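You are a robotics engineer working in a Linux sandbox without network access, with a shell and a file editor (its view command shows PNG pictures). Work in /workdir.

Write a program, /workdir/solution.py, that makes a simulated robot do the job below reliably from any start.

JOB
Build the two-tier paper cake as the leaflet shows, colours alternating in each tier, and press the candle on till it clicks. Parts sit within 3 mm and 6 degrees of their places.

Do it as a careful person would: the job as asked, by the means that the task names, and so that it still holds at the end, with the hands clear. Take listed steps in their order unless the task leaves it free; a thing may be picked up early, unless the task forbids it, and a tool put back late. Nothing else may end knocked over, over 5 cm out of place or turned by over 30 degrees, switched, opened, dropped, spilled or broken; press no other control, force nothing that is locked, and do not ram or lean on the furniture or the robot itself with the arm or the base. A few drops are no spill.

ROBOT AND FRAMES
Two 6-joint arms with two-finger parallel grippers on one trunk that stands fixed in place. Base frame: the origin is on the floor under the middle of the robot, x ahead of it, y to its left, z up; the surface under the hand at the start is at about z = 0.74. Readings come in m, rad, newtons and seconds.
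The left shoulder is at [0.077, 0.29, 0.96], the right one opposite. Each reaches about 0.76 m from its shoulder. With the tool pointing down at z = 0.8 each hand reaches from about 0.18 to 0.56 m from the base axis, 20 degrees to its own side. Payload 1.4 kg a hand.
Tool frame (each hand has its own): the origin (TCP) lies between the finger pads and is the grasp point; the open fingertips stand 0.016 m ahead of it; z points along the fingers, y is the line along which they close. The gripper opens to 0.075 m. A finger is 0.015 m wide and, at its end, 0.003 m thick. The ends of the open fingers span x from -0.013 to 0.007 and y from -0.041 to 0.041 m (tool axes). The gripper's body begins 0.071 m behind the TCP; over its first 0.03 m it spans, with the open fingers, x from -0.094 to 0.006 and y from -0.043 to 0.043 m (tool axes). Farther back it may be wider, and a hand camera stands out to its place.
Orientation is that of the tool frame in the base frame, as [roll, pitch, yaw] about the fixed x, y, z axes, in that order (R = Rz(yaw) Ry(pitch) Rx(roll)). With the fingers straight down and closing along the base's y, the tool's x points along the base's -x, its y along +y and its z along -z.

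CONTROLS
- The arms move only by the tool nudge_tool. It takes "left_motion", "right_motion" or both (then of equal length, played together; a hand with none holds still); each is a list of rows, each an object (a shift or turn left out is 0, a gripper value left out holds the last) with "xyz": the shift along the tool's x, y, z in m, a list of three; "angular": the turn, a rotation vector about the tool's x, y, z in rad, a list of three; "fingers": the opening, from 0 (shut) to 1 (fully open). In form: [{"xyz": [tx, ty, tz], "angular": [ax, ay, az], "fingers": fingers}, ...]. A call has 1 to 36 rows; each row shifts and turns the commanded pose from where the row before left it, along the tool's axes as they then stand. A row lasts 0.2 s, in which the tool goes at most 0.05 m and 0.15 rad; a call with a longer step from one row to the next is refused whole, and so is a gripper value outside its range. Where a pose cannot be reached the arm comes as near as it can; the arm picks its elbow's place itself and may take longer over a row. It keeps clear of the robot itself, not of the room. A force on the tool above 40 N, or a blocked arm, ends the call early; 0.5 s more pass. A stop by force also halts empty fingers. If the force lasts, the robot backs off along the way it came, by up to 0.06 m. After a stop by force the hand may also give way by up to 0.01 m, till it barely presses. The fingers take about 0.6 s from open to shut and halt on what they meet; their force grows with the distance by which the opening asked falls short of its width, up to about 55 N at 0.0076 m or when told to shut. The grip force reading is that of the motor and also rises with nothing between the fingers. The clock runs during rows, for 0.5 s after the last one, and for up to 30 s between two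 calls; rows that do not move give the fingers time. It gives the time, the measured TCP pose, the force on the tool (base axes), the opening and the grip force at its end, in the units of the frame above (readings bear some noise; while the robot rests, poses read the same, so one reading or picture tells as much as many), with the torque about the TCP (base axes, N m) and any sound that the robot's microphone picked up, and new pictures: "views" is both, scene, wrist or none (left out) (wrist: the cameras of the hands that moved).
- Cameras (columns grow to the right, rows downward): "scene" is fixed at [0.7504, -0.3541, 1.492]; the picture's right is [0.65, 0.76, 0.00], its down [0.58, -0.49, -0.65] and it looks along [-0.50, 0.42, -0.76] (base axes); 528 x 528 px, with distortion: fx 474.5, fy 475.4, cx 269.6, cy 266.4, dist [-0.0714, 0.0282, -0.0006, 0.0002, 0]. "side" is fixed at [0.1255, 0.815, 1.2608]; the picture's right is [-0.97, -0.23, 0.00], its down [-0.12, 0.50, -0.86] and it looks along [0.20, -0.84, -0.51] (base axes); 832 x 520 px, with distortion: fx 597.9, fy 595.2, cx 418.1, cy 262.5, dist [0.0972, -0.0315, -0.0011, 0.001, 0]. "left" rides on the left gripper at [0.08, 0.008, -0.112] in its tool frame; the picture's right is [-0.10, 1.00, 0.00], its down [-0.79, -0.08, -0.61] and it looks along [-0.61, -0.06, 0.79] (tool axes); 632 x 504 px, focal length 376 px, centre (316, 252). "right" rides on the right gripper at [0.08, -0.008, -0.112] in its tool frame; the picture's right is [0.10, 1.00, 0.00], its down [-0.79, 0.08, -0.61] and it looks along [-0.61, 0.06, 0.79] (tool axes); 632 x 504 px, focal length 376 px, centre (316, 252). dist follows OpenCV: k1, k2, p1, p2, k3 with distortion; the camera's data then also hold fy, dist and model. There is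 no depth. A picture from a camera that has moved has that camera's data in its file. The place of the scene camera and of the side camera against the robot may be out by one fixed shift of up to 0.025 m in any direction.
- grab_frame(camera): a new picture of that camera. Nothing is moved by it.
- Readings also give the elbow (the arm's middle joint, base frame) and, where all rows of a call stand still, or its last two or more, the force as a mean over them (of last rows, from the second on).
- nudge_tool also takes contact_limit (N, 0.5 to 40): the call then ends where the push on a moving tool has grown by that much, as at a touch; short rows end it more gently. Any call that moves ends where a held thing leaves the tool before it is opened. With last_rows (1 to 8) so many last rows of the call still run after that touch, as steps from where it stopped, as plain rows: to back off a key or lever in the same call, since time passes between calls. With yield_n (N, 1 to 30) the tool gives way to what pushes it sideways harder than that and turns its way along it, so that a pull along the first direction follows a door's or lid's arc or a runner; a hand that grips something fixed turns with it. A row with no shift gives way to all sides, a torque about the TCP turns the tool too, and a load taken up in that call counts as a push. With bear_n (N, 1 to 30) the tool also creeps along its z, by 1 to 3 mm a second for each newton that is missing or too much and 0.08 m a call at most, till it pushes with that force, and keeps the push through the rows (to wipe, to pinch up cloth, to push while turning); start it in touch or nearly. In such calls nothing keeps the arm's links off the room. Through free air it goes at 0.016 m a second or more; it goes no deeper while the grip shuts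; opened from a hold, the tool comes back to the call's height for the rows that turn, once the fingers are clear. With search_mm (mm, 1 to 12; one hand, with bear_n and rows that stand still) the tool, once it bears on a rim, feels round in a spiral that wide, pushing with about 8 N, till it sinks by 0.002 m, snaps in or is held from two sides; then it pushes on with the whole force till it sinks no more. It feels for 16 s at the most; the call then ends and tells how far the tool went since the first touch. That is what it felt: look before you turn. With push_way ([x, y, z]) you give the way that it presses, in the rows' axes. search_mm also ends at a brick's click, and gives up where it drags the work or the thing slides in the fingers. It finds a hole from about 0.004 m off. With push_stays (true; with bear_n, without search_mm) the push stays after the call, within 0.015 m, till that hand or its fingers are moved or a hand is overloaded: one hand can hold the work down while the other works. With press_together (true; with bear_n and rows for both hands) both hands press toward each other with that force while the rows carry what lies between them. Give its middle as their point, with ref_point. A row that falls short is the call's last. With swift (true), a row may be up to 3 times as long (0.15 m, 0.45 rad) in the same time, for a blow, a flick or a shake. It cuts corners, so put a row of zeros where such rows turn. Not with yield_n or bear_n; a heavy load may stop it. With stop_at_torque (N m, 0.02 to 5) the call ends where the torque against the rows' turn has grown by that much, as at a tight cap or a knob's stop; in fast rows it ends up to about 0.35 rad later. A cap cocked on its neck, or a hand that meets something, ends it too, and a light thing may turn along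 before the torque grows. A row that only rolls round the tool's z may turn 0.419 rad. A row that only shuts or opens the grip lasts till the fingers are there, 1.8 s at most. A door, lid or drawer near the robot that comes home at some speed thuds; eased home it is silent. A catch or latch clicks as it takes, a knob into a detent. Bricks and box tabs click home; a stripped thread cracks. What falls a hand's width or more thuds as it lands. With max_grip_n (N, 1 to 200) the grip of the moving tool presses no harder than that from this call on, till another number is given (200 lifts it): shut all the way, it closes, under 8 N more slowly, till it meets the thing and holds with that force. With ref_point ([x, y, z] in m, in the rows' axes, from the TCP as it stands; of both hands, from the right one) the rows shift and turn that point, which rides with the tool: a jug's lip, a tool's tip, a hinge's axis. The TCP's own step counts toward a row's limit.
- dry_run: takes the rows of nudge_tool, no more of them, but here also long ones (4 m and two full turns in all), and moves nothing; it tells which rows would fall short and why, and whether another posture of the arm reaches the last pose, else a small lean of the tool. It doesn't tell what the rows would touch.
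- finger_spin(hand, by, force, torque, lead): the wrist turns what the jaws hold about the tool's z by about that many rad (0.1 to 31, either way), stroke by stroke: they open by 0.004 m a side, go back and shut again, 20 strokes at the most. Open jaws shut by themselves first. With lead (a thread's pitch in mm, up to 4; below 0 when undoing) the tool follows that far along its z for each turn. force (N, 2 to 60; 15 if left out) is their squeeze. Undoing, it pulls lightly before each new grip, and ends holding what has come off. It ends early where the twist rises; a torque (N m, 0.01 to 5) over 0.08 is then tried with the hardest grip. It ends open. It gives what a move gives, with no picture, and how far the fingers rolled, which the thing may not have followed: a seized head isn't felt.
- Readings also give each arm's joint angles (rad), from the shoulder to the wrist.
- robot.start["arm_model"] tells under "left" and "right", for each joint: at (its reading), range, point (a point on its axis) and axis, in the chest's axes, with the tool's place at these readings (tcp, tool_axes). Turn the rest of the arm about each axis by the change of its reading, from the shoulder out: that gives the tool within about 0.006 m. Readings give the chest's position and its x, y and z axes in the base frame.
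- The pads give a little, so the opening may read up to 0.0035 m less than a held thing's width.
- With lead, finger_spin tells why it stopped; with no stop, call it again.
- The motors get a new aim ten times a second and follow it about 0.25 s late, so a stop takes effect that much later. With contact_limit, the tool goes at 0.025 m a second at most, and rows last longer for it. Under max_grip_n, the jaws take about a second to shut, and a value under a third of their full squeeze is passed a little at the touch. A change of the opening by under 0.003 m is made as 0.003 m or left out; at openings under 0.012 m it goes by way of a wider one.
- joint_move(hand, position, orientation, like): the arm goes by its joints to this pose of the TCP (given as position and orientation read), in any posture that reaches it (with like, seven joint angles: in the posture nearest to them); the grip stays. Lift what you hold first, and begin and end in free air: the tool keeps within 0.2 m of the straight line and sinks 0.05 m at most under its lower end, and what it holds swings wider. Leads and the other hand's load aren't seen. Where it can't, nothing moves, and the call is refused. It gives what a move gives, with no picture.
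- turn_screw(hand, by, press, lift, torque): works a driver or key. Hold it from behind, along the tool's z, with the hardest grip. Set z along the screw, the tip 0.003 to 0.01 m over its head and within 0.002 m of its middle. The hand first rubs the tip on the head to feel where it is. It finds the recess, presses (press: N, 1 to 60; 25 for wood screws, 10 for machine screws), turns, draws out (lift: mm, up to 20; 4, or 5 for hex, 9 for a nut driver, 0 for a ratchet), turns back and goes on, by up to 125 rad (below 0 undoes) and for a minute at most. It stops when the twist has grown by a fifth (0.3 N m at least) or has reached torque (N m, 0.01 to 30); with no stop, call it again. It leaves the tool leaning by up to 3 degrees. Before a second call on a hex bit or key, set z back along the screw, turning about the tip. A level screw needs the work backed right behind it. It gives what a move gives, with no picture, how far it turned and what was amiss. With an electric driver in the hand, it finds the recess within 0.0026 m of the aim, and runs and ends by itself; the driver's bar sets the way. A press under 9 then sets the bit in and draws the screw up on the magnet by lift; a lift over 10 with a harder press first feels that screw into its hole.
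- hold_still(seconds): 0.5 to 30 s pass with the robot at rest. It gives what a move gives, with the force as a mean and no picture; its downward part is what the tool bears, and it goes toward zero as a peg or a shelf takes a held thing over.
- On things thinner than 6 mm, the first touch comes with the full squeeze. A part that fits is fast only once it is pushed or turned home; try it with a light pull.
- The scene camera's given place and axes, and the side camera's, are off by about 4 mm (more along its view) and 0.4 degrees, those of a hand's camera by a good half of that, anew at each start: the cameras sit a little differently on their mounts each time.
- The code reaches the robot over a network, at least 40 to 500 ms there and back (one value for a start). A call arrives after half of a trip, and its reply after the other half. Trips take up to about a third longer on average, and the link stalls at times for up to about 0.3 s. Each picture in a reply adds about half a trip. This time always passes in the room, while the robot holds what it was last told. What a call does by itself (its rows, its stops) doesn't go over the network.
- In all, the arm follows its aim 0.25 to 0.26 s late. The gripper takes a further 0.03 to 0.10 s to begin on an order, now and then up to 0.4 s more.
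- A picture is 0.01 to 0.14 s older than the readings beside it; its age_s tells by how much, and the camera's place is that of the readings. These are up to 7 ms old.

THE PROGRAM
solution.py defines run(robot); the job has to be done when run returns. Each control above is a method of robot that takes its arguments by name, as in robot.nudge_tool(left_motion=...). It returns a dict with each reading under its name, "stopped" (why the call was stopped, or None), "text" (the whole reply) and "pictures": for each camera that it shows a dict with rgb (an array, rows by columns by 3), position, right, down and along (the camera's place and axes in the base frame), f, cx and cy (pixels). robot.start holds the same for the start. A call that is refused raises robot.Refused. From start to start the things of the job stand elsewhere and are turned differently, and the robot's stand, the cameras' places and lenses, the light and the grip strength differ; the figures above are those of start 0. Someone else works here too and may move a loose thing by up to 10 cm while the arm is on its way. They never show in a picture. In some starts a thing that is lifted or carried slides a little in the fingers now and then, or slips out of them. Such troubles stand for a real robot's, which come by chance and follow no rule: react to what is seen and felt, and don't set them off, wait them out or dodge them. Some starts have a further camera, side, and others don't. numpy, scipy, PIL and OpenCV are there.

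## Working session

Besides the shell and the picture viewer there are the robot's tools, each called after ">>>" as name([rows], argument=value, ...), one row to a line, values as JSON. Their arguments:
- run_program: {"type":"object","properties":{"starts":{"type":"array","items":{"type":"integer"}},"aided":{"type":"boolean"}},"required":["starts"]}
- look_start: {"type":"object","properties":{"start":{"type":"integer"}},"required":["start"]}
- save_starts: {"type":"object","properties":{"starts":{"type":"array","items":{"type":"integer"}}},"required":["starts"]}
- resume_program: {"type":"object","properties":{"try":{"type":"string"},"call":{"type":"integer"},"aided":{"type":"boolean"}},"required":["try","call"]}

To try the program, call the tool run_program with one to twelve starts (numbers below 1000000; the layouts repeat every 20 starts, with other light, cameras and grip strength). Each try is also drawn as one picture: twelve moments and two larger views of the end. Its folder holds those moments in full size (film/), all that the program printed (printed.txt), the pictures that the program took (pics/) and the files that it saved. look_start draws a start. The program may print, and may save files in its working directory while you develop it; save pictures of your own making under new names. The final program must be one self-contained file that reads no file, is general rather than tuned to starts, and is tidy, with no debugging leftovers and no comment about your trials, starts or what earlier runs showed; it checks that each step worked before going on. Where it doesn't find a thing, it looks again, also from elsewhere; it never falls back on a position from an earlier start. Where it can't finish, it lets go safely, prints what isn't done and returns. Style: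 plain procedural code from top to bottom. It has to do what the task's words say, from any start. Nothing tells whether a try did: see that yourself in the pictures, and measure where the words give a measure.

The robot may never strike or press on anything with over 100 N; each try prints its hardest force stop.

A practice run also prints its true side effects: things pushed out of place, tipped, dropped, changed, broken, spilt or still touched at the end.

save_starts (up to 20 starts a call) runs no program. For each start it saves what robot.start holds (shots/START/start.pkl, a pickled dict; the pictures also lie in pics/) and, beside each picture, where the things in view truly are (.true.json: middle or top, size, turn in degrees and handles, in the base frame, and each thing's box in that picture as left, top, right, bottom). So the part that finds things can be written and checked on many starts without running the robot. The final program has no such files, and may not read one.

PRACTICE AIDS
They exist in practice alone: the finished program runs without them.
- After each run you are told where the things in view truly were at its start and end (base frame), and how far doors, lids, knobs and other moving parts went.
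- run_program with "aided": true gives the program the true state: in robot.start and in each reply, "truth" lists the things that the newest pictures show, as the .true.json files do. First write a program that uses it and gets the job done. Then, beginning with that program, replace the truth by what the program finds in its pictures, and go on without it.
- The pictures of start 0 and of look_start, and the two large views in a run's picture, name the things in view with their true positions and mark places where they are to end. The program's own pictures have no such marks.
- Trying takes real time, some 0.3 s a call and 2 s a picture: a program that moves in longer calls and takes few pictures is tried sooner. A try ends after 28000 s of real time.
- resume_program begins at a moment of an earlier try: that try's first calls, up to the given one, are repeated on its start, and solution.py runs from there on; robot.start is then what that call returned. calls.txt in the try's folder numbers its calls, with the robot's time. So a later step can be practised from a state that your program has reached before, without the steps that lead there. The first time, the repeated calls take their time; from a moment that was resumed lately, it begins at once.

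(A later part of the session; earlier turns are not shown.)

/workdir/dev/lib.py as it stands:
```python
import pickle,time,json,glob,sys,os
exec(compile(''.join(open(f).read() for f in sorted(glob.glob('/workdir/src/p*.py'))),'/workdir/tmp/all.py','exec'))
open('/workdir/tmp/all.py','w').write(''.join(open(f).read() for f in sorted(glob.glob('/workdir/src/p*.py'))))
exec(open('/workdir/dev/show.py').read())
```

>>> run_program(starts=[111,105,0,4,121,122,123,133,139,130], aided=true)

```text
start 111: the program ran to its end; ended at 2144 s after 1182 calls; force stops 0; side effects: none; picture: runs/023_start111/film.png
truly, at the start (base frame, m): gold cake drum middle [0.326, 0.06, 0.804], turned -88.0 degrees; large pink cake wedge middle [0.2, 0.223, 0.772], turned 2.0 degrees; large brown cake wedge middle [0.2, 0.303, 0.772], turned -178.0 degrees; large pink cake wedge middle [0.294, 0.307, 0.772], turned 2.0 degrees; large brown cake wedge middle [0.193, 0.383, 0.772], turned 2.0 degrees; large pink cake wedge middle [0.294, 0.387, 0.772], turned -178.0 degrees; large brown cake wedge middle [0.301, 0.227, 0.772], turned -178.0 degrees; large pink cake wedge middle [0.395, 0.231, 0.772], turned 2.0 degrees; large brown cake wedge middle [0.395, 0.311, 0.772], turned -178.0 degrees; small tier board middle [0.387, -0.238, 0.778], turned -88.0 degrees; small yellow cake wedge middle [0.211, -0.118, 0.768], turned 11.0 degrees; small white cake wedge middle [0.214, -0.197, 0.768], turned -5.0 degrees; small yellow cake wedge middle [0.281, -0.114, 0.768], turned -9.0 degrees; small white cake wedge middle [0.217, -0.277, 0.768], turned 8.0 degrees; small yellow cake wedge middle [0.287, -0.275, 0.768], turned 14.0 degrees; small white cake wedge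 middle [0.284, -0.194, 0.768], turned -2.0 degrees
truly, at the end (base frame, m): gold cake drum middle [0.326, 0.06, 0.804], turned -88.0 degrees; large pink cake wedge middle [0.324, 0.11, 0.784], turned 92.0 degrees; large brown cake wedge middle [0.2, 0.303, 0.772], turned -178.0 degrees; large pink cake wedge middle [0.328, 0.011, 0.784], turned -88.0 degrees; large brown cake wedge middle [0.197, 0.373, 0.781], turned -52.0 degrees; large pink cake wedge middle [0.276, 0.059, 0.784], turned -177.0 degrees; large brown cake wedge middle [0.289, 0.094, 0.784], turned 138.0 degrees; large pink cake wedge middle [0.376, 0.062, 0.784], turned 3.0 degrees; large brown cake wedge middle [0.36, 0.097, 0.784], turned 48.0 degrees; small tier board middle [0.387, -0.238, 0.778], turned -88.0 degrees; small yellow cake wedge middle [0.211, -0.118, 0.768], turned 11.0 degrees; small white cake wedge middle [0.214, -0.197, 0.768], turned -5.0 degrees; small yellow cake wedge middle [0.281, -0.114, 0.768], turned -9.0 degrees; small white cake wedge middle [0.217, -0.277, 0.768], turned 8.0 degrees; small yellow cake wedge middle [0.287, -0.275, 0.768], turned 14.0 degrees; small white cake wedge middle [0.284, -0.194, 0.768], turned -2.0 degrees
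Not done, as no hand can carry the brown part. Not on the cake: brown, brown, board, yellow, yellow, yellow, white, white, white, candle.
calls 1182 cpu 272

start 105: the program ran to its end; ended at 1003 s after 531 calls; force stops 0; side effects: none; picture: runs/023_start105/film.png
truly, at the start (base frame, m): gold cake drum middle [0.384, 0.175, 0.804], turned -17.0 degrees; large pink cake wedge middle [0.298, 0.342, 0.772], turned 2.0 degrees; large brown cake wedge middle [0.298, 0.422, 0.772], turned -178.0 degrees; large pink cake wedge middle [0.393, 0.426, 0.772], turned 2.0 degrees; large brown cake wedge middle [0.292, 0.502, 0.772], turned 2.0 degrees; large pink cake wedge middle [0.393, 0.506, 0.772], turned -178.0 degrees; large brown cake wedge middle [0.399, 0.346, 0.772], turned -178.0 degrees; large pink cake wedge middle [0.494, 0.35, 0.772], turned 2.0 degrees; large brown cake wedge middle [0.494, 0.43, 0.772], turned -178.0 degrees; small tier board middle [0.5, -0.133, 0.778], turned -11.0 degrees; small yellow cake wedge middle [0.309, 0.002, 0.768], turned 11.0 degrees; small white cake wedge middle [0.312, -0.078, 0.768], turned -5.0 degrees; small yellow cake wedge middle [0.379, 0.005, 0.768], turned -9.0 degrees; small white cake wedge middle [0.315, -0.158, 0.768], turned 8.0 degrees; small yellow cake wedge middle [0.385, -0.156, 0.768], turned 14.0 degrees; small white cake wedge middle [0.382, -0.075, 0.768], turned -2.0 degrees
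truly, at the end (base frame, m): gold cake drum middle [0.384, 0.175, 0.804], turned -17.0 degrees; large pink cake wedge middle [0.433, 0.177, 0.784], turned 2.0 degrees; large brown cake wedge middle [0.42, 0.142, 0.784], turned -43.0 degrees; large pink cake wedge middle [0.385, 0.126, 0.784], turned -88.0 degrees; large brown cake wedge middle [0.417, 0.212, 0.784], turned 47.0 degrees; large pink cake wedge middle [0.333, 0.173, 0.784], turned -178.0 degrees; large brown cake wedge middle [0.348, 0.208, 0.784], turned 137.0 degrees; large pink cake wedge middle [0.381, 0.224, 0.784], turned 92.0 degrees; large brown cake wedge middle [0.349, 0.138, 0.784], turned -133.0 degrees; small tier board middle [0.384, 0.176, 0.823], turned 20.0 degrees; small yellow cake wedge middle [0.385, 0.145, 0.824], turned -88.0 degrees; small white cake wedge middle [0.357, 0.159, 0.824], turned -147.0 degrees; small yellow cake wedge middle [0.41, 0.192, 0.824], turned 32.0 degrees; small white cake wedge middle [0.412, 0.162, 0.824], turned -28.0 degrees; small yellow cake wedge middle [0.355, 0.191, 0.824], turned 153.0 degrees; small white cake wedge middle [0.382, 0.207, 0.824], turned 92.0 degrees
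The cake is built and the candle is on.
calls 531 cpu 90

start 0: the program ran to its end; ended at 1001 s after 617 calls; force stops 0; side effects: none; picture: runs/023_start0/film.png
truly, at the start (base frame, m): gold cake drum middle [0.27, 0.071, 0.804], turned 4.0 degrees; large pink cake wedge middle [0.211, 0.233, 0.772], turned 1.0 degrees; large brown cake wedge middle [0.213, 0.313, 0.772], turned -179.0 degrees; large pink cake wedge middle [0.307, 0.315, 0.772], turned 1.0 degrees; large brown cake wedge middle [0.208, 0.393, 0.772], turned 1.0 degrees; large pink cake wedge middle [0.309, 0.395, 0.772], turned -179.0 degrees; large brown cake wedge middle [0.312, 0.235, 0.772], turned -179.0 degrees; large pink cake wedge middle [0.407, 0.237, 0.772], turned 1.0 degrees; large brown cake wedge middle [0.409, 0.318, 0.772], turned -179.0 degrees; small tier board middle [0.389, -0.231, 0.778], turned -89.0 degrees; small yellow cake wedge middle [0.215, -0.107, 0.768], turned 10.0 degrees; small white cake wedge middle [0.217, -0.186, 0.768], turned -6.0 degrees; small yellow cake wedge middle [0.285, -0.105, 0.768], turned -10.0 degrees; small white cake wedge middle [0.219, -0.267, 0.768], turned 7.0 degrees; small yellow cake wedge middle [0.289, -0.266, 0.768], turned 13.0 degrees; small white cake wedge middle [0.287, -0.185, 0.768], turned -3.0 degrees
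truly, at the end (base frame, m): gold cake drum middle [0.27, 0.07, 0.804], turned 4.0 degrees; large pink cake wedge middle [0.269, 0.119, 0.784], turned 92.0 degrees; large brown cake wedge middle [0.234, 0.103, 0.784], turned 137.0 degrees; large pink cake wedge middle [0.272, 0.021, 0.784], turned -89.0 degrees; large brown cake wedge middle [0.305, 0.105, 0.784], turned 47.0 degrees; large pink cake wedge middle [0.221, 0.068, 0.784], turned -178.0 degrees; large brown cake wedge middle [0.236, 0.035, 0.784], turned -134.0 degrees; large pink cake wedge middle [0.32, 0.071, 0.784], turned 2.0 degrees; large brown cake wedge middle [0.306, 0.037, 0.784], turned -43.0 degrees; small tier board middle [0.271, 0.069, 0.823], turned 60.0 degrees; small yellow cake wedge middle [0.297, 0.086, 0.824], turned 30.0 degrees; small white cake wedge middle [0.244, 0.054, 0.824], turned -150.0 degrees; small yellow cake wedge middle [0.242, 0.084, 0.824], turned 151.0 degrees; small white cake wedge middle [0.298, 0.055, 0.824], turned -29.0 degrees; small yellow cake wedge middle [0.271, 0.038, 0.824], turned -90.0 degrees; small white cake wedge middle [0.269, 0.1, 0.824], turned 91.0 degrees
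The cake is built and the candle is on.
calls 617 cpu 105

start 4: the program ran to its end; ended at 1023 s after 585 calls; force stops 0; side effects: none; picture: runs/023_start4/film.png
truly, at the start (base frame, m): gold cake drum middle [0.338, 0.089, 0.804], turned -94.0 degrees; large pink cake wedge middle [0.23, 0.264, 0.772], turned -4.0 degrees; large brown cake wedge middle [0.238, 0.344, 0.772], turned 176.0 degrees; large pink cake wedge middle [0.333, 0.338, 0.772], turned -4.0 degrees; large brown cake wedge middle [0.24, 0.424, 0.772], turned -4.0 degrees; large pink cake wedge middle [0.341, 0.418, 0.772], turned 176.0 degrees; large brown cake wedge middle [0.331, 0.258, 0.772], turned 176.0 degrees; large pink cake wedge middle [0.425, 0.252, 0.772], turned -4.0 degrees; large brown cake wedge middle [0.434, 0.331, 0.772], turned 176.0 degrees; small tier board middle [0.387, -0.228, 0.778], turned -74.0 degrees; small yellow cake wedge middle [0.205, -0.075, 0.768], turned 5.0 degrees; small white cake wedge middle [0.199, -0.154, 0.768], turned -11.0 degrees; small yellow cake wedge middle [0.275, -0.079, 0.768], turned -15.0 degrees; small white cake wedge middle [0.194, -0.235, 0.768], turned 2.0 degrees; small yellow cake wedge middle [0.264, -0.239, 0.768], turned 8.0 degrees; small white cake wedge middle [0.269, -0.159, 0.768], turned -8.0 degrees
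truly, at the end (base frame, m): gold cake drum middle [0.339, 0.089, 0.804], turned -94.0 degrees; large pink cake wedge middle [0.342, 0.138, 0.784], turned 86.0 degrees; large brown cake wedge middle [0.306, 0.126, 0.784], turned 131.0 degrees; large pink cake wedge middle [0.335, 0.04, 0.784], turned -94.0 degrees; large brown cake wedge middle [0.377, 0.121, 0.784], turned 42.0 degrees; large pink cake wedge middle [0.289, 0.093, 0.784], turned 176.0 degrees; large brown cake wedge middle [0.302, 0.057, 0.784], turned -139.0 degrees; large pink cake wedge middle [0.388, 0.085, 0.784], turned -3.0 degrees; large brown cake wedge middle [0.37, 0.051, 0.784], turned -49.0 degrees; small tier board middle [0.339, 0.089, 0.823], turned 79.0 degrees; small yellow cake wedge middle [0.367, 0.103, 0.824], turned 26.0 degrees; small white cake wedge middle [0.311, 0.077, 0.824], turned -154.0 degrees; small yellow cake wedge middle [0.337, 0.057, 0.824], turned -93.0 degrees; small white cake wedge middle [0.365, 0.072, 0.824], turned -33.0 degrees; small yellow cake wedge middle [0.313, 0.108, 0.824], turned 146.0 degrees; small white cake wedge middle [0.342, 0.121, 0.824], turned 86.0 degrees
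The cake is built and the candle is on.
calls 585 cpu 108

start 121: the program ran to its end; ended at 1310 s after 639 calls; force stops 0; side effects: none; picture: runs/023_start121/film.png
truly, at the start (base frame, m): gold cake drum middle [0.437, 0.167, 0.804], turned -114.0 degrees; large pink cake wedge middle [0.33, 0.342, 0.772], turned -2.0 degrees; large brown cake wedge middle [0.335, 0.422, 0.772], turned 178.0 degrees; large pink cake wedge middle [0.43, 0.419, 0.772], turned -2.0 degrees; large brown cake wedge middle [0.335, 0.502, 0.772], turned -2.0 degrees; large pink cake wedge middle [0.436, 0.499, 0.772], turned 178.0 degrees; large brown cake wedge middle [0.431, 0.339, 0.772], turned 178.0 degrees; large pink cake wedge middle [0.526, 0.336, 0.772], turned -2.0 degrees; large brown cake wedge middle [0.531, 0.416, 0.772], turned 178.0 degrees; small tier board middle [0.502, -0.157, 0.778], turned -49.0 degrees; small yellow cake wedge middle [0.317, 0.002, 0.768], turned 7.0 degrees; small white cake wedge middle [0.314, -0.078, 0.768], turned -9.0 degrees; small yellow cake wedge middle [0.387, 0.0, 0.768], turned -13.0 degrees; small white cake wedge middle [0.312, -0.158, 0.768], turned 4.0 degrees; small yellow cake wedge middle [0.382, -0.161, 0.768], turned 10.0 degrees; small white cake wedge middle [0.37, -0.308, 0.763], turned 79.0 degrees
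truly, at the end (base frame, m): gold cake drum middle [0.436, 0.167, 0.804], turned -114.0 degrees; large pink cake wedge middle [0.434, 0.118, 0.784], turned -92.0 degrees; large brown cake wedge middle [0.469, 0.131, 0.784], turned -48.0 degrees; large pink cake wedge middle [0.486, 0.165, 0.784], turned -3.0 degrees; large brown cake wedge middle [0.473, 0.2, 0.784], turned 42.0 degrees; large pink cake wedge middle [0.387, 0.17, 0.784], turned 178.0 degrees; large brown cake wedge middle [0.402, 0.204, 0.784], turned 133.0 degrees; large pink cake wedge middle [0.438, 0.216, 0.784], turned 88.0 degrees; large brown cake wedge middle [0.4, 0.133, 0.784], turned -137.0 degrees; small tier board middle [0.436, 0.166, 0.823], turned -17.0 degrees; small yellow cake wedge middle [0.408, 0.182, 0.824], turned 151.0 degrees; small white cake wedge middle [0.437, 0.197, 0.824], turned 90.0 degrees; small yellow cake wedge middle [0.436, 0.135, 0.824], turned -89.0 degrees; small white cake wedge middle [0.463, 0.151, 0.824], turned -31.0 degrees; small yellow cake wedge middle [0.464, 0.181, 0.824], turned 28.0 degrees; small white cake wedge middle [0.409, 0.151, 0.824], turned -149.0 degrees
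The cake is built and the candle is on.
calls 639 cpu 106

start 122: the program ran to its end; ended at 1169 s after 603 calls; force stops 0; side effects: none; picture: runs/023_start122/film.png
truly, at the start (base frame, m): gold cake drum middle [0.493, 0.075, 0.804], turned -92.0 degrees; large pink cake wedge middle [0.379, 0.247, 0.772], turned -2.0 degrees; large brown cake wedge middle [0.385, 0.327, 0.772], turned 178.0 degrees; large pink cake wedge middle [0.479, 0.324, 0.772], turned -2.0 degrees; large brown cake wedge middle [0.384, 0.407, 0.772], turned -2.0 degrees; large pink cake wedge middle [0.485, 0.404, 0.772], turned 178.0 degrees; large brown cake wedge middle [0.48, 0.244, 0.772], turned 178.0 degrees; large pink cake wedge middle [0.575, 0.24, 0.772], turned -2.0 degrees; large brown cake wedge middle [0.581, 0.32, 0.772], turned 178.0 degrees; small tier board middle [0.557, -0.247, 0.778], turned -78.0 degrees; small yellow cake wedge middle [0.364, -0.093, 0.768], turned 7.0 degrees; small white cake wedge middle [0.362, -0.172, 0.768], turned -9.0 degrees; small yellow cake wedge middle [0.434, -0.095, 0.768], turned -13.0 degrees; small white cake wedge middle [0.359, -0.253, 0.768], turned 4.0 degrees; small yellow cake wedge middle [0.429, -0.256, 0.768], turned 10.0 degrees; small white cake wedge middle [0.432, -0.175, 0.768], turned -6.0 degrees
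truly, at the end (base frame, m): gold cake drum middle [0.493, 0.075, 0.804], turned -92.0 degrees; large pink cake wedge middle [0.495, 0.125, 0.784], turned 88.0 degrees; large brown cake wedge middle [0.455, 0.042, 0.784], turned -138.0 degrees; large pink cake wedge middle [0.444, 0.078, 0.784], turned 177.0 degrees; large brown cake wedge middle [0.525, 0.038, 0.784], turned -49.0 degrees; large pink cake wedge middle [0.488, 0.025, 0.784], turned -94.0 degrees; large brown cake wedge middle [0.459, 0.112, 0.784], turned 132.0 degrees; large pink cake wedge middle [0.543, 0.073, 0.784], turned -3.0 degrees; large brown cake wedge middle [0.529, 0.108, 0.784], turned 43.0 degrees; small tier board middle [0.492, 0.076, 0.823], turned -31.0 degrees; small yellow cake wedge middle [0.466, 0.094, 0.824], turned 146.0 degrees; small white cake wedge middle [0.494, 0.107, 0.824], turned 85.0 degrees; small yellow cake wedge middle [0.521, 0.089, 0.824], turned 27.0 degrees; small white cake wedge middle [0.464, 0.063, 0.824], turned -154.0 degrees; small yellow cake wedge middle [0.489, 0.045, 0.824], turned -94.0 degrees; small white cake wedge middle [0.518, 0.057, 0.824], turned -34.0 degrees
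The cake is built and the candle is on.
calls 603 cpu 104

start 123: the program ran to its end; ended at 1183 s after 579 calls; force stops 0; side effects: none; picture: runs/023_start123/film.png
truly, at the start (base frame, m): gold cake drum middle [0.384, 0.113, 0.804], turned -88.0 degrees; large pink cake wedge middle [0.258, 0.276, 0.772], turned 2.0 degrees; large brown cake wedge middle [0.258, 0.356, 0.772], turned -178.0 degrees; large pink cake wedge middle [0.353, 0.36, 0.772], turned 2.0 degrees; large brown cake wedge middle [0.252, 0.436, 0.772], turned 2.0 degrees; large pink cake wedge middle [0.353, 0.44, 0.772], turned -178.0 degrees; large brown cake wedge middle [0.359, 0.28, 0.772], turned -178.0 degrees; large pink cake wedge middle [0.454, 0.283, 0.772], turned 2.0 degrees; large brown cake wedge middle [0.454, 0.363, 0.772], turned -178.0 degrees; small tier board middle [0.443, -0.185, 0.778], turned -88.0 degrees; small yellow cake wedge middle [0.268, -0.064, 0.768], turned 11.0 degrees; small white cake wedge middle [0.271, -0.144, 0.768], turned -5.0 degrees; small yellow cake wedge middle [0.338, -0.061, 0.768], turned -9.0 degrees; small white cake wedge middle [0.274, -0.224, 0.768], turned 8.0 degrees; small yellow cake wedge middle [0.344, -0.222, 0.768], turned 14.0 degrees; small white cake wedge middle [0.34, -0.141, 0.768], turned -2.0 degrees
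truly, at the end (base frame, m): gold cake drum middle [0.384, 0.112, 0.804], turned -88.0 degrees; large pink cake wedge middle [0.386, 0.063, 0.784], turned -87.0 degrees; large brown cake wedge middle [0.351, 0.075, 0.784], turned -132.0 degrees; large pink cake wedge middle [0.433, 0.115, 0.784], turned 2.0 degrees; large brown cake wedge middle [0.417, 0.148, 0.784], turned 47.0 degrees; large pink cake wedge middle [0.382, 0.161, 0.784], turned 93.0 degrees; large brown cake wedge middle [0.42, 0.079, 0.784], turned -42.0 degrees; large pink cake wedge middle [0.335, 0.11, 0.784], turned -177.0 degrees; large brown cake wedge middle [0.347, 0.147, 0.784], turned 138.0 degrees; small tier board middle [0.384, 0.112, 0.823], turned -59.0 degrees; small yellow cake wedge middle [0.354, 0.125, 0.824], turned 152.0 degrees; small white cake wedge middle [0.38, 0.142, 0.824], turned 93.0 degrees; small yellow cake wedge middle [0.41, 0.129, 0.824], turned 31.0 degrees; small white cake wedge middle [0.357, 0.095, 0.824], turned -149.0 degrees; small yellow cake wedge middle [0.384, 0.08, 0.824], turned -89.0 degrees; small white cake wedge middle [0.411, 0.097, 0.824], turned -29.0 degrees
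the pink part slipped out of the fingers
The cake is built and the candle is on.
calls 579 cpu 103

start 133: the program ran to its end; ended at 1799 s after 916 calls; force stops 0; side effects: none; picture: runs/023_start133/film.png
truly, at the start (base frame, m): gold cake drum middle [0.55, 0.11, 0.804], turned -90.0 degrees; large pink cake wedge middle [0.43, 0.278, 0.772], turned 0.0 degrees; large brown cake wedge middle [0.434, 0.358, 0.772], turned -180.0 degrees; large pink cake wedge middle [0.528, 0.358, 0.772], turned 0.0 degrees; large brown cake wedge middle [0.43, 0.438, 0.772], turned 0.0 degrees; large pink cake wedge middle [0.532, 0.438, 0.772], turned -180.0 degrees; large brown cake wedge middle [0.532, 0.278, 0.772], turned -180.0 degrees; large pink cake wedge middle [0.626, 0.278, 0.772], turned 0.0 degrees; large brown cake wedge middle [0.63, 0.358, 0.772], turned 180.0 degrees; small tier board middle [0.622, -0.194, 0.778], turned 171.0 degrees; small yellow cake wedge middle [0.427, -0.062, 0.768], turned 9.0 degrees; small white cake wedge middle [0.427, -0.142, 0.768], turned -7.0 degrees; small yellow cake wedge middle [0.497, -0.061, 0.768], turned -11.0 degrees; small white cake wedge middle [0.427, -0.222, 0.768], turned 6.0 degrees; small yellow cake wedge middle [0.495, -0.178, 0.768], turned -148.0 degrees; small white cake wedge middle [0.657, -0.073, 0.768], turned 1.0 degrees
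truly, at the end (base frame, m): gold cake drum middle [0.551, 0.11, 0.804], turned -90.0 degrees; large pink cake wedge middle [0.548, 0.161, 0.784], turned 92.0 degrees; large brown cake wedge middle [0.514, 0.145, 0.784], turned 137.0 degrees; large pink cake wedge middle [0.501, 0.11, 0.784], turned -178.0 degrees; large brown cake wedge middle [0.586, 0.076, 0.784], turned -45.0 degrees; large pink cake wedge middle [0.55, 0.06, 0.784], turned -90.0 degrees; large brown cake wedge middle [0.584, 0.146, 0.784], turned 47.0 degrees; large pink cake wedge middle [0.601, 0.111, 0.784], turned 1.0 degrees; large brown cake wedge middle [0.515, 0.075, 0.784], turned -135.0 degrees; small tier board middle [0.551, 0.11, 0.823], turned -160.0 degrees; small yellow cake wedge middle [0.522, 0.124, 0.824], turned 153.0 degrees; small white cake wedge middle [0.58, 0.095, 0.824], turned -28.0 degrees; small yellow cake wedge middle [0.579, 0.126, 0.824], turned 32.0 degrees; small white cake wedge middle [0.525, 0.093, 0.824], turned -147.0 degrees; small yellow cake wedge middle [0.554, 0.078, 0.824], turned -87.0 degrees; small white cake wedge middle [0.549, 0.141, 0.824], turned 92.0 degrees
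the brown part slipped out of the fingers
The cake is built and the candle is on.
calls 916 cpu 203

start 139: the program ran to its end; ended at 1255 s after 598 calls; force stops 0; side effects: none; picture: runs/023_start139/film.png
truly, at the start (base frame, m): gold cake drum middle [0.512, 0.069, 0.804], turned 102.0 degrees; large pink cake wedge middle [0.436, 0.242, 0.772], turned -2.0 degrees; large brown cake wedge middle [0.442, 0.322, 0.772], turned 178.0 degrees; large pink cake wedge middle [0.537, 0.318, 0.772], turned -2.0 degrees; large brown cake wedge middle [0.442, 0.402, 0.772], turned -2.0 degrees; large pink cake wedge middle [0.543, 0.398, 0.772], turned 178.0 degrees; large brown cake wedge middle [0.537, 0.238, 0.772], turned 178.0 degrees; large pink cake wedge middle [0.632, 0.235, 0.772], turned -2.0 degrees; large brown cake wedge middle [0.638, 0.315, 0.772], turned 178.0 degrees; small tier board middle [0.587, -0.232, 0.778], turned -92.0 degrees; small yellow cake wedge middle [0.42, -0.098, 0.768], turned 7.0 degrees; small white cake wedge middle [0.418, -0.178, 0.768], turned -9.0 degrees; small yellow cake wedge middle [0.49, -0.1, 0.768], turned -13.0 degrees; small white cake wedge middle [0.415, -0.258, 0.768], turned 4.0 degrees; small yellow cake wedge middle [0.485, -0.261, 0.768], turned 10.0 degrees; small white cake wedge middle [0.488, -0.18, 0.768], turned -6.0 degrees
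truly, at the end (base frame, m): gold cake drum middle [0.513, 0.069, 0.804], turned 102.0 degrees; large pink cake wedge middle [0.514, 0.118, 0.784], turned 89.0 degrees; large brown cake wedge middle [0.549, 0.104, 0.784], turned 44.0 degrees; large pink cake wedge middle [0.51, 0.02, 0.784], turned -91.0 degrees; large brown cake wedge middle [0.547, 0.034, 0.784], turned -47.0 degrees; large pink cake wedge middle [0.464, 0.071, 0.784], turned 179.0 degrees; large brown cake wedge middle [0.479, 0.105, 0.784], turned 134.0 degrees; large pink cake wedge middle [0.563, 0.068, 0.784], turned -2.0 degrees; large brown cake wedge middle [0.476, 0.034, 0.784], turned -136.0 degrees; small tier board middle [0.513, 0.069, 0.823], turned -54.0 degrees; small yellow cake wedge middle [0.542, 0.08, 0.824], turned 24.0 degrees; small white cake wedge middle [0.516, 0.099, 0.824], turned 84.0 degrees; small yellow cake wedge middle [0.507, 0.037, 0.824], turned -96.0 degrees; small white cake wedge middle [0.536, 0.049, 0.824], turned -35.0 degrees; small yellow cake wedge middle [0.486, 0.088, 0.824], turned 143.0 degrees; small white cake wedge middle [0.483, 0.056, 0.824], turned -156.0 degrees
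The cake is built and the candle is on.
calls 598 cpu 101

start 130: the program ran to its end; ended at 1205 s after 546 calls; force stops 0; side effects: none; picture: runs/023_start130/film.png
truly, at the start (base frame, m): gold cake drum middle [0.385, 0.097, 0.804], turned -90.0 degrees; large pink cake wedge middle [0.266, 0.265, 0.772], turned 0.0 degrees; large brown cake wedge middle [0.269, 0.345, 0.772], turned 180.0 degrees; large pink cake wedge middle [0.364, 0.345, 0.772], turned 0.0 degrees; large brown cake wedge middle [0.266, 0.425, 0.772], turned 0.0 degrees; large pink cake wedge middle [0.367, 0.425, 0.772], turned 180.0 degrees; large brown cake wedge middle [0.367, 0.265, 0.772], turned 180.0 degrees; large pink cake wedge middle [0.462, 0.264, 0.772], turned 0.0 degrees; large brown cake wedge middle [0.465, 0.344, 0.772], turned 180.0 degrees; small tier board middle [0.431, -0.204, 0.778], turned -90.0 degrees; small yellow cake wedge middle [0.261, -0.075, 0.768], turned 9.0 degrees; small white cake wedge middle [0.261, -0.155, 0.768], turned -7.0 degrees; small yellow cake wedge middle [0.331, -0.075, 0.768], turned -11.0 degrees; small white cake wedge middle [0.26, -0.235, 0.768], turned 6.0 degrees; small yellow cake wedge middle [0.331, -0.236, 0.768], turned 12.0 degrees; small white cake wedge middle [0.331, -0.155, 0.768], turned -4.0 degrees
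truly, at the end (base frame, m): gold cake drum middle [0.384, 0.097, 0.804], turned -90.0 degrees; large pink cake wedge middle [0.383, 0.146, 0.784], turned 91.0 degrees; large brown cake wedge middle [0.349, 0.06, 0.784], turned -134.0 degrees; large pink cake wedge middle [0.385, 0.047, 0.784], turned -89.0 degrees; large brown cake wedge middle [0.418, 0.132, 0.784], turned 46.0 degrees; large pink cake wedge middle [0.335, 0.096, 0.784], turned -179.0 degrees; large brown cake wedge middle [0.419, 0.062, 0.784], turned -44.0 degrees; large pink cake wedge middle [0.433, 0.097, 0.784], turned 0.0 degrees; large brown cake wedge middle [0.348, 0.132, 0.784], turned 136.0 degrees; small tier board middle [0.384, 0.096, 0.823], turned -105.0 degrees; small yellow cake wedge middle [0.356, 0.112, 0.824], turned 151.0 degrees; small white cake wedge middle [0.41, 0.081, 0.824], turned -30.0 degrees; small yellow cake wedge middle [0.41, 0.112, 0.824], turned 31.0 degrees; small white cake wedge middle [0.358, 0.08, 0.824], turned -150.0 degrees; small yellow cake wedge middle [0.384, 0.065, 0.824], turned -90.0 degrees; small white cake wedge middle [0.384, 0.127, 0.824], turned 90.0 degrees
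the pink part slipped out of the fingers
The cake is built and the candle is on.
calls 546 cpu 102
```

```bash
cd /workdir; python3 dev/ev.py 023 | cut -c1-330; grep -h RISE runs/023*/trace.txt | awk '{print $4,$5}' | python3 -c "
import sys,numpy as np,collections
D=collections.defaultdict(list)
for l in sys.stdin: k,v=l.split();D[k].append(float(v))
for k,v in D.items(): print(k,len(v),np.percentile(v,[0,10,50,90]).round(1),np.sort(v)[-6:])"
```

```text
023_start0  large 8/8 max 1.4mm 0.6deg tilt 0 small 6/6 max 1.7mm 1.9deg tilt 0 phase 0.3 | plans 17 relay 0 insp 3 unseat 0 leant 0 nopick ['495'] slip [] stop [] reach [] heard [('605', 'snap')] ['misfits []'] ['The cake is built and the candle is on.', 'calls 617 cpu 105']
023_start105  large 8/8 max 1.6mm 0.4deg tilt 0 small 6/6 max 1.7mm 0.6deg tilt 0 phase 0.2 | plans 17 relay 0 insp 4 unseat 0 leant 0 nopick [] slip [] stop [] reach [] heard [('522', 'snap')] ['misfits []'] ['The cake is built and the candle is on.', 'calls 531 cpu 90']
023_start111  large 6/8 max 1.0mm 0.8deg tilt 0 small none | plans 11 relay 0 insp 0 unseat 0 leant 0 nopick [] slip [] stop [] reach [] heard [] ['misfits []'] ['Not done, as no hand can carry the brown part. Not on the cake: brown, brown, board, yellow, yellow, yellow, white, white, white, candle.', 'calls 1182 cpu 272']
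023_start121  large 8/8 max 0.9mm 0.5deg tilt 0 small 6/6 max 1.8mm 1.6deg tilt 0 phase 1.9 | plans 18 relay 1 insp 3 unseat 0 leant 0 nopick [] slip [] stop [] reach [] heard [('630', 'snap')] ['misfits []'] ['The cake is built and the candle is on.', 'calls 639 cpu 106']
023_start122  large 8/8 max 2.2mm 1.4deg tilt 0 small 6/6 max 1.9mm 2.2deg tilt 0 phase -1.8 | plans 18 relay 1 insp 4 unseat 1 leant 0 nopick [] slip [] stop [] reach [] heard [('591', 'snap')] ['misfits [7]'] ['The cake is built and the candle is on.', 'calls 603 cpu 104']
023_start123  large 8/8 max 1.7mm 0.5deg tilt 0 small 6/6 max 2.7mm 2.4deg tilt 0 phase 0.9 | plans 18 relay 1 insp 3 unseat 0 leant 0 nopick [] slip ['51'] stop [] reach [] heard [('570', 'snap')] ['misfits []'] ['The cake is built and the candle is on.', 'calls 579 cpu 103']
023_start130  large 8/8 max 1.6mm 0.8deg tilt 0 small 6/6 max 1.7mm 0.6deg tilt 0 phase -0.3 | plans 18 relay 1 insp 4 unseat 0 leant 0 nopick [] slip ['137'] stop [] reach [] heard [('537', 'snap')] ['misfits []'] ['The cake is built and the candle is on.', 'calls 546 cpu 102']
023_start133  large 8/8 max 2.7mm 1.1deg tilt 0 small 6/6 max 2.0mm 1.1deg tilt 0 phase 2.2 | plans 29 relay 7 insp 6 unseat 1 leant 0 nopick ['80', '199', '368', '872'] slip ['189'] stop [] reach [] heard [('905', 'snap')] ['misfits []'] ['The cake is built and the candle is on.', 'calls 916 cpu 203']
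023_start139  large 8/8 max 1.7mm 0.6deg tilt 0 small 6/6 max 2.1mm 3.0deg tilt 0 phase -6.4 | plans 17 relay 0 insp 4 unseat 0 leant 0 nopick ['438'] slip [] stop [] reach [] heard [('586', 'snap')] ['misfits []'] ['The cake is built and the candle is on.', 'calls 598 cpu 101']
023_start4  large 8/8 max 1.3mm 1.4deg tilt 0 small 6/6 max 1.7mm 1.8deg tilt 0 phase -0.3 | plans 16 relay 0 insp 3 unseat 0 leant 0 nopick [] slip [] stop [] reach [] heard [('576', 'snap')] ['misfits []'] ['The cake is built and the candle is on.', 'calls 585 cpu 108']
pink 40 [-0.6 -0.5 -0.2  0.5] [0.4 0.4 0.9 1.  1.7 1.8]
brown 45 [-1.2 -1.  -0.4  2.3] [2.  2.5 7.6 8.  8.  8.3]
yellow 31 [-1.6 -1.2 -0.5  2.8] [1.  1.  2.8 3.2 3.3 3.7]
white 37 [-1.3 -0.8 -0.2  5. ] [4.9 4.9 5.1 5.2 6.3 6.3]
```

```bash
cd /workdir; for r in runs/023*; do echo -n "${r:9} "; grep -E "RISE|PLAN" $r/trace.txt | awk '/PLAN/{p=$1" "$5" seat"$7" l"$9" s"$11;k=0;next} {k++; if($5>2.1||k>1){ if(k==1)printf "| %s: ",p; printf "%s ",$5}}'; echo; done; grep -E "PLAN|PICK|SEATED|!!|dry" runs/023_start111/trace.txt | tail -22 | cut -c1-170
```

```text
start0 
start105 
start111 | 315 brown#8 seat225 l-9 s30: 8.3 8.0 7.6 8.0 
start121 | 364 yellow#12 seat30 l26 s330: 2.8 3.2 3.3 3.7 
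start122 
start123 
start130 
start133 | 393 brown#6 seat315 l33 s15: 2.5 0.5 | 647 white#14 seat210 l-9 s15: 2.9 3.3 6.3 6.3 | 777 white#15 seat90 l18 s255: 5.1 4.9 4.9 5.2 
start139 
start4 | 423 white#14 seat210 l-9 s45: 2.7 3.0 3.0 
 976 1754.5 PLAN None cpu 10.0
1161 2124.2 dry d fall short: row 4, 5, 6 (row 4: the arm would meet the robot's body; short by 0.035 m and 0.0 rad; no clear posture reaches the last pose from here)
1162 2124.2 dry 0.005 m and 0.0 rad; no clear posture reaches the last pose from here; it does with the tool turned by [0.471, 0.017, -0.227] rad about the base axes)
1163 2124.2 dry d fall short: row 4, 5, 6 (row 4: the arm would meet the robot's body; short by 0.022 m and 0.0 rad; no clear posture reaches the last pose from here)
1164 2124.2 dry d fall short: row 3, 4, 5 (row 3: the arm would meet the robot's body; short by 0.017 m and 0.0 rad; no clear posture reaches the last pose from here)
1165 2124.2 dry d fall short: row 3, 4, 5 (row 3: the arm would meet the robot's body; short by 0.012 m and 0.0 rad; no clear posture reaches the last pose from here)
1166 2124.2 dry d fall short: row 4, 5, 6 (row 4: the arm would meet the robot's body; short by 0.027 m and 0.0 rad; no clear posture reaches the last pose from here)
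1167 2124.2 dry d fall short: row 3, 4, 5 (row 3: the arm would meet the robot's body; short by 0.023 m and 0.0 rad; no clear posture reaches the last pose from here)
1168 2124.2 dry d fall short: row 4, 5, 6 (row 4: the arm would meet the robot's body; short by 0.034 m and 0.0 rad; no clear posture reaches the last pose from here)
1169 2124.2 dry 0.005 m and 0.0 rad; no clear posture reaches the last pose from here; it does with the tool turned by [0.436, 0.017, -0.279] rad about the base axes)
1170 2124.2 dry d fall short: row 4, 5, 6 (row 4: the arm would meet the robot's body; short by 0.033 m and 0.0 rad; no clear posture reaches the last pose from here)
1171 2124.2 dry d fall short: row 4, 5, 6 (row 4: the arm would meet the robot's body; short by 0.019 m and 0.0 rad; no clear posture reaches the last pose from here)
1172 2124.2 dry d fall short: row 3, 4, 5 (row 3: the arm would meet the robot's body; short by 0.014 m and 0.0 rad; no clear posture reaches the last pose from here)
1173 2124.2 dry ld fall short: row 3, 4, 5 (row 3: the arm would meet the robot's body; short by 0.03 m and 0.0 rad; no clear posture reaches the last pose from here)
1174 2124.2 dry d fall short: row 4, 5, 6 (row 4: the arm would meet the robot's body; short by 0.028 m and 0.0 rad; no clear posture reaches the last pose from here)
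1175 2124.2 dry d fall short: row 4, 5, 6 (row 4: the arm would meet the robot's body; short by 0.029 m and 0.0 rad; no clear posture reaches the last pose from here)
1176 2124.2 dry d fall short: row 4, 5, 6 (row 4: the arm would meet the robot's body; short by 0.038 m and 0.0 rad; no clear posture reaches the last pose from here)
1177 2124.2 dry d fall short: row 4, 5, 6 (row 4: the arm would meet the robot's body; short by 0.034 m and 0.0 rad; no clear posture reaches the last pose from here)
1178 2124.2 dry ld fall short: row 4, 5, 6 (row 4: the arm would meet the robot's body; short by 0.03 m and 0.0 rad; no clear posture reaches the last pose from here)
1179 2124.2 dry d fall short: row 4, 5, 6 (row 4: the arm would meet the robot's body; short by 0.033 m and 0.0 rad; no clear posture reaches the last pose from here)
1180 2124.2 dry d fall short: row 4, 5, 6 (row 4: the arm would meet the robot's body; short by 0.037 m and 0.0 rad; no clear posture reaches the last pose from here)
1180 2124.2 PLAN None cpu 10.3
```

```bash
cd /workdir; awk '$1>=312 && $1<=385' runs/023_start111/trace.txt | grep -v " dry " | cut -c1-190 | head -60; cat dev/t_truth.py
```

```text
 312  572.3 glide z860 [-1.5  1.2  0.5  0.   0.   0. ] F [-1.8, 1.6, 0.0] gap 31.9
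 313  572.3 look left 0:0.81 2:0.85 3:0.80 4:0.82 5:0.67 6:0.58 10:0.81 11:0.82 12:0.77 14:0.81 15:0.83 
 313  572.3 SEATED 1:0.3/0.5 2:0.4/0.2 3:1.0/0.5 4:0.8/0.4 5:0.4/0.7 6:0.5/0.4 misfits []
 315  572.3 PLAN left brown#8 seat 225 lean -9 spin 30 cost 0.83 cpu 1.5
 317  579.5 travel left [221. 373. 854.] [-0.7  0.1  0.5  0.5  0.1 -0.7] q [-0.54  0.09  2.3   0.87  1.59  0.03]
 318  579.5 look left 7:0.74 8:0.62 
 319  582.4 glide z821 [-1.3 -0.1  0.3  0.1  0.2 -0.2] F [0.4, -0.3, 0.7] gap 35.0
 320  582.4 look left 7:0.62 8:0.55 
 321  584.6 glide z804 [-0.8  0.2 -0.2  0.1 -0.1 -0.1] F [-2.0, -0.7, -0.1] gap 35.0
 322  584.6 look left 7:0.61 8:0.52 
 322  584.6 settle True 0 [-0.9  0.1 -0.3  0.1 -0.1 -0.2]
 324  588.1 look left 7:0.63 held [51.2 34.2 67.1] [-44.1 165.6  -3.4]
 325  590.6 glide z823 [ 1.2  0.8 -1.5  0.2 -0.4  0. ] F [0.5, -0.6, -2.2] gap 19.0
 325  590.6 PICK True gap 19.0 11.0
 328  601.5 travel left [277. -16. 876.] [-0.5  0.4 -0.1  0.   0.1  0.2] q [ 1.11  0.64  1.43  1.16  1.67 -0.68]
 329  601.5 look left 0:0.84 1:0.84 2:0.74 3:0.86 6:0.77 9:0.81 12:0.80 16:0.71 held [51.4 34.4 67.1] [-43.8 165.7  -3.7]
 330  604.1 glide z868 [-0.8  0.2 -1.1  0.1  0.4  0. ] F [-1.3, 0.2, -1.2] gap 19.0
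 331  604.1 look left 0:0.84 1:0.85 2:0.70 3:0.83 6:0.72 9:0.83 16:0.72 held [39.6 33.5 83.2] [-39.6 155.7  -7.4]
 332  606.2 settle True 1 [-0.9 -0.9  0.9 -0.5  0.3 -0.3]
 333  608.5 glide z840 [-0.7 -0.5 -2.1  0.   0.2 -0.2] F [-0.2, 0.9, -0.4] gap 19.0
 334  610.8 glide z832 [-1.5 -0.1 -0.4  0.   0.4 -0.3] F [0.2, 0.2, 0.5] gap 19.0
 335  610.8 look left 0:0.83 1:0.81 2:0.78 3:0.85 6:0.74 16:0.74 held [37.7 35.3 83.4] [-41.8 154.4  -8. ]
 339  616.9 settle True 4 [-0.7  0.  -0.4 -0.1  0.2 -0.2]
 340  619.0 glide z821 [ 0.2 -0.6  9.5 -0.2 -0.4 -0.4] F [-0.3, 0.4, 3.0] gap 19.0
 341  619.0 look left 0:0.82 1:0.79 2:0.76 3:0.86 6:0.77 9:0.84 16:0.74 held [37.7 35.3 83.4] [-41.8 154.4  -8. ]
 341  619.0 RISE brown 8.3 [-0.5  1.7  8.4]
 342  621.0 glide z832 [-0.9 -0.8 -1.1 -0.2  0.2 -0.1] F [1.0, 0.8, 0.4] gap 19.0
 343  621.0 look left 0:0.83 1:0.81 2:0.78 3:0.83 6:0.75 16:0.74 held [37.7 35.3 83.4] [-41.8 154.4  -8. ]
 345  624.3 settle True 2 [-0.2 -0.2 -1.   0.1 -0.1 -0.1]
 346  626.4 glide z821 [-0.2 -0.8  9.4 -0.  -0.2 -0.2] F [1.1, -0.9, 2.8] gap 19.2
 347  626.4 look left 0:0.84 1:0.79 2:0.75 3:0.85 6:0.78 9:0.83 16:0.74 held [37.7 35.3 83.4] [-41.8 154.4  -8. ]
 347  626.4 RISE brown 8.0 [-1.5  0.8  8.1]
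 348  628.4 glide z832 [-0.3 -0.9 -1.6 -0.1  0.1 -0.1] F [0.0, 1.6, -0.2] gap 19.2
 349  628.4 look left 0:0.84 1:0.79 2:0.74 3:0.85 6:0.76 16:0.74 held [37.7 35.3 83.4] [-41.7 154.4  -8. ]
 354  636.1 settle True 5 [-0.2 -0.6 -1.8 -0.   0.1 -0.1]
 355  638.1 glide z821 [-0.3 -1.   8.5 -0.2  0.  -0.2] F [0.3, -2.7, 3.4] gap 19.2
 356  638.1 look left 0:0.84 1:0.81 2:0.74 3:0.85 6:0.77 16:0.73 held [37.7 35.3 83.4] [-41.7 154.4  -8. ]
 356  638.1 RISE brown 7.6 [-1.3  0.9  7.5]
 357  640.2 glide z832 [-0.2 -1.6 -1.8 -0.1 -0.  -0. ] F [-0.3, -1.9, -1.0] gap 19.2
 358  640.2 look left 0:0.84 1:0.81 2:0.73 3:0.85 6:0.75 16:0.71 held [37.7 35.3 83.4] [-41.7 154.4  -8. ]
 365  650.7 settle False 7 [-1.  -0.7  0.3 -0.2  0.  -0. ]
 366  652.9 glide z821 [-1.  -2.1  8.9 -0.7 -0.   0. ] F [0.2, -1.9, 3.4] gap 19.2
 367  652.9 look left 0:0.82 1:0.81 2:0.74 3:0.85 6:0.77 9:0.84 16:0.73 held [37.7 35.3 83.4] [-41.7 154.4  -8. ]
 367  652.9 RISE brown 8.0 [-1.3  1.4  7.6]
 368  656.8 glide z882 [-1.6  0.4 -1.4  0.   0.1 -0.2] F [-0.3, 1.1, -0.7] gap 19.2
 371  667.8 travel left [217. 370. 870.] [ 9.6  6.2 -3.   1.4 -2.5  0.1] q [-0.56  0.24  2.13  1.05  1.57  0.02]
 372  667.8 look left 7:0.57 held [37.7 35.3 83.4] [-41.7 154.4  -8. ]
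 373  671.2 glide z819 [ 0.4  1.6 -0.   0.3 -0.1 -0.3] F [0.1, -0.2, -0.5] gap 18.7
 374  671.2 look left 7:0.59 held [61.4 33.6 65.5] [-44.6 172.7  -0.7]
 375  673.7 glide z808 [ 0.1  0.6  0.  -0.1 -0.3  0. ] F [-0.1, 0.1, -1.9] gap 18.7
 377  678.0 glide z852 [-0.  -0.3  0.8 -0.   0.  -0. ] F [0.1, 0.3, -0.3] gap 31.7
 378  678.0 look left 7:0.63 
 378  678.0 SEATED 1:0.7/0.4 2:0.1/0.1 3:1.0/0.7 4:0.9/0.2 5:0.4/0.8 6:0.5/0.8 misfits []
 380  683.0 travel left [250. 366. 964.] [-0.5  0.8 -0.3  0.2  0.3 -0.2] q [-0.38  0.16  1.81  1.44  1.62 -0.1 ]
 381  683.0 look left 0:0.77 4:0.85 5:0.79 7:0.67 
 383  688.6 travel left [371.  85. 962.] [-2.2  0.7  0.5 -0.1  0.4  0.2] q [0.57 0.5  1.26 1.34 1.57 0.23]
 384  688.6 look left 0:0.79 1:0.78 2:0.79 3:0.83 4:0.78 5:0.67 6:0.70 9:0.82 10:0.75 16:0.73 
 385  693.0 travel left [313. 263. 965.] [-0.7  0.1  0.2  0.2  0.1  0.1] q [0.09 0.15 1.74 1.31 1.58 0.02]
# t_truth.py run a b parts... : estimate (after each look) against the truth, relative to the drum
exec(open('/workdir/dev/lib.py').read())
r=sys.argv[1];a,b=map(int,sys.argv[2:4]);ids=list(map(int,sys.argv[4:]))
L=pickle.load(open(f'/workdir/runs/{r}/log.pkl','rb'));S=pickle.load(open(f'/workdir/runs/{r}/states.pkl','rb'))
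CEN={'pink':(48.6,0,26.7),'brown':(48.6,0,26.7),'yellow':(31.8,0,22.7),'white':(31.8,0,22.7),'board':(0,0,25.3),'drum':(0,0,59),'candle':(0,0,33)}
for n in sorted(k for k in S if isinstance(k,int) and a<=k<=b):
    state.clear();state.update(pickle.loads(S[n]));rep=L[n][2];hand=L[n][1]['camera'];pic=rep['pictures'][hand]
    study(hand,{**pic,'rgb':cv2.imdecode(pic['rgb'],1)})
    T=rep['truth'];D=[t for t in L[0][2]['truth']+T if 'drum' in t['name']][-1];out=''
    off=np.array(D['centre'])*1e3-carried(state['parts'][0]['pose'],CEN['drum'])
    for i in ids:
        p=state['parts'][i];P_=pose_of(p);c=carried(P_,CEN[p['kind']])+off
        C=[t for t in T if p['kind'] in t['name']]
        if not C: continue
        t=min(C,key=lambda t:norm(np.array(t['centre'])*1e3-c))
        out+=' | %d%s m%.2f err %s yaw %.0f/%.0f tilt %.1f/%d z %.0f'%(i,'H' if p['hand'] else ' ',p['match'] or 0,(c-np.array(t['centre'])*1e3).round(1),heading(P_)/DEGREE,t['yaw'],tilt(P_)/DEGREE,t['tilt'],t['centre'][2]*1e3)
    print(n,out)
```

```bash
cd /workdir; export OMP_NUM_THREADS=1; python3 dev/t_truth.py 023_start111 318 379 8;  python3 dev/z.py 023_start111:324:8 023_start111:329:8 023_start111:331:8 023_start111:374:8
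```

```text
318  | 8  m0.62 err [-5.6 -2.2 -0.5] yaw 3/2 tilt 0.0/0 z 772
320  | 8  m0.55 err [-5.6 -2.1 -0.5] yaw 3/2 tilt 0.0/0 z 772
322  | 8  m0.52 err [-5.6 -2.1 -0.5] yaw 3/2 tilt 0.0/0 z 772
324  | 8H m0.00 err [-4.7 -1.4 -0.4] yaw 3/3 tilt 0.0/0 z 772
329  | 8H m0.00 err [ 3.2  7.2 13.6] yaw -131/-134 tilt 0.2/21 z 830
331  | 8H m0.00 err [1.8 2.1 4.3] yaw -132/-134 tilt 0.5/10 z 824
335  | 8H m0.00 err [1.9 2.  4.5] yaw -132/-132 tilt 0.4/9 z 789
341  | 8H m0.00 err [2.5 0.4 4.2] yaw -132/-131 tilt 0.5/8 z 788
343  | 8H m0.00 err [2.5 0.7 3.6] yaw -132/-131 tilt 0.3/8 z 789
347  | 8H m0.00 err [ 2.3 -0.2  3.9] yaw -132/-131 tilt 0.2/7 z 788
349  | 8H m0.00 err [ 2.  -0.1  4.1] yaw -132/-131 tilt 0.2/7 z 788
356  | 8H m0.00 err [ 2.3 -0.3  3.3] yaw -132/-131 tilt 0.2/7 z 788
358  | 8H m0.00 err [ 2.2 -0.3  3.8] yaw -132/-131 tilt 0.2/7 z 788
367  | 8H m0.00 err [ 2.7 -0.7  3.4] yaw -132/-131 tilt 0.7/7 z 788
372  | 8H m0.00 err [  4.    6.8 -30.3] yaw 4/-11 tilt 2.9/63 z 858
374  | 8H m0.00 err [ -4.3   5.  -38.8] yaw 3/-33 tilt 0.3/84 z 820
378  | 8  m0.00 err [-9.4  7.8 -9.5] yaw 3/-52 tilt 0.0/90 z 781
```

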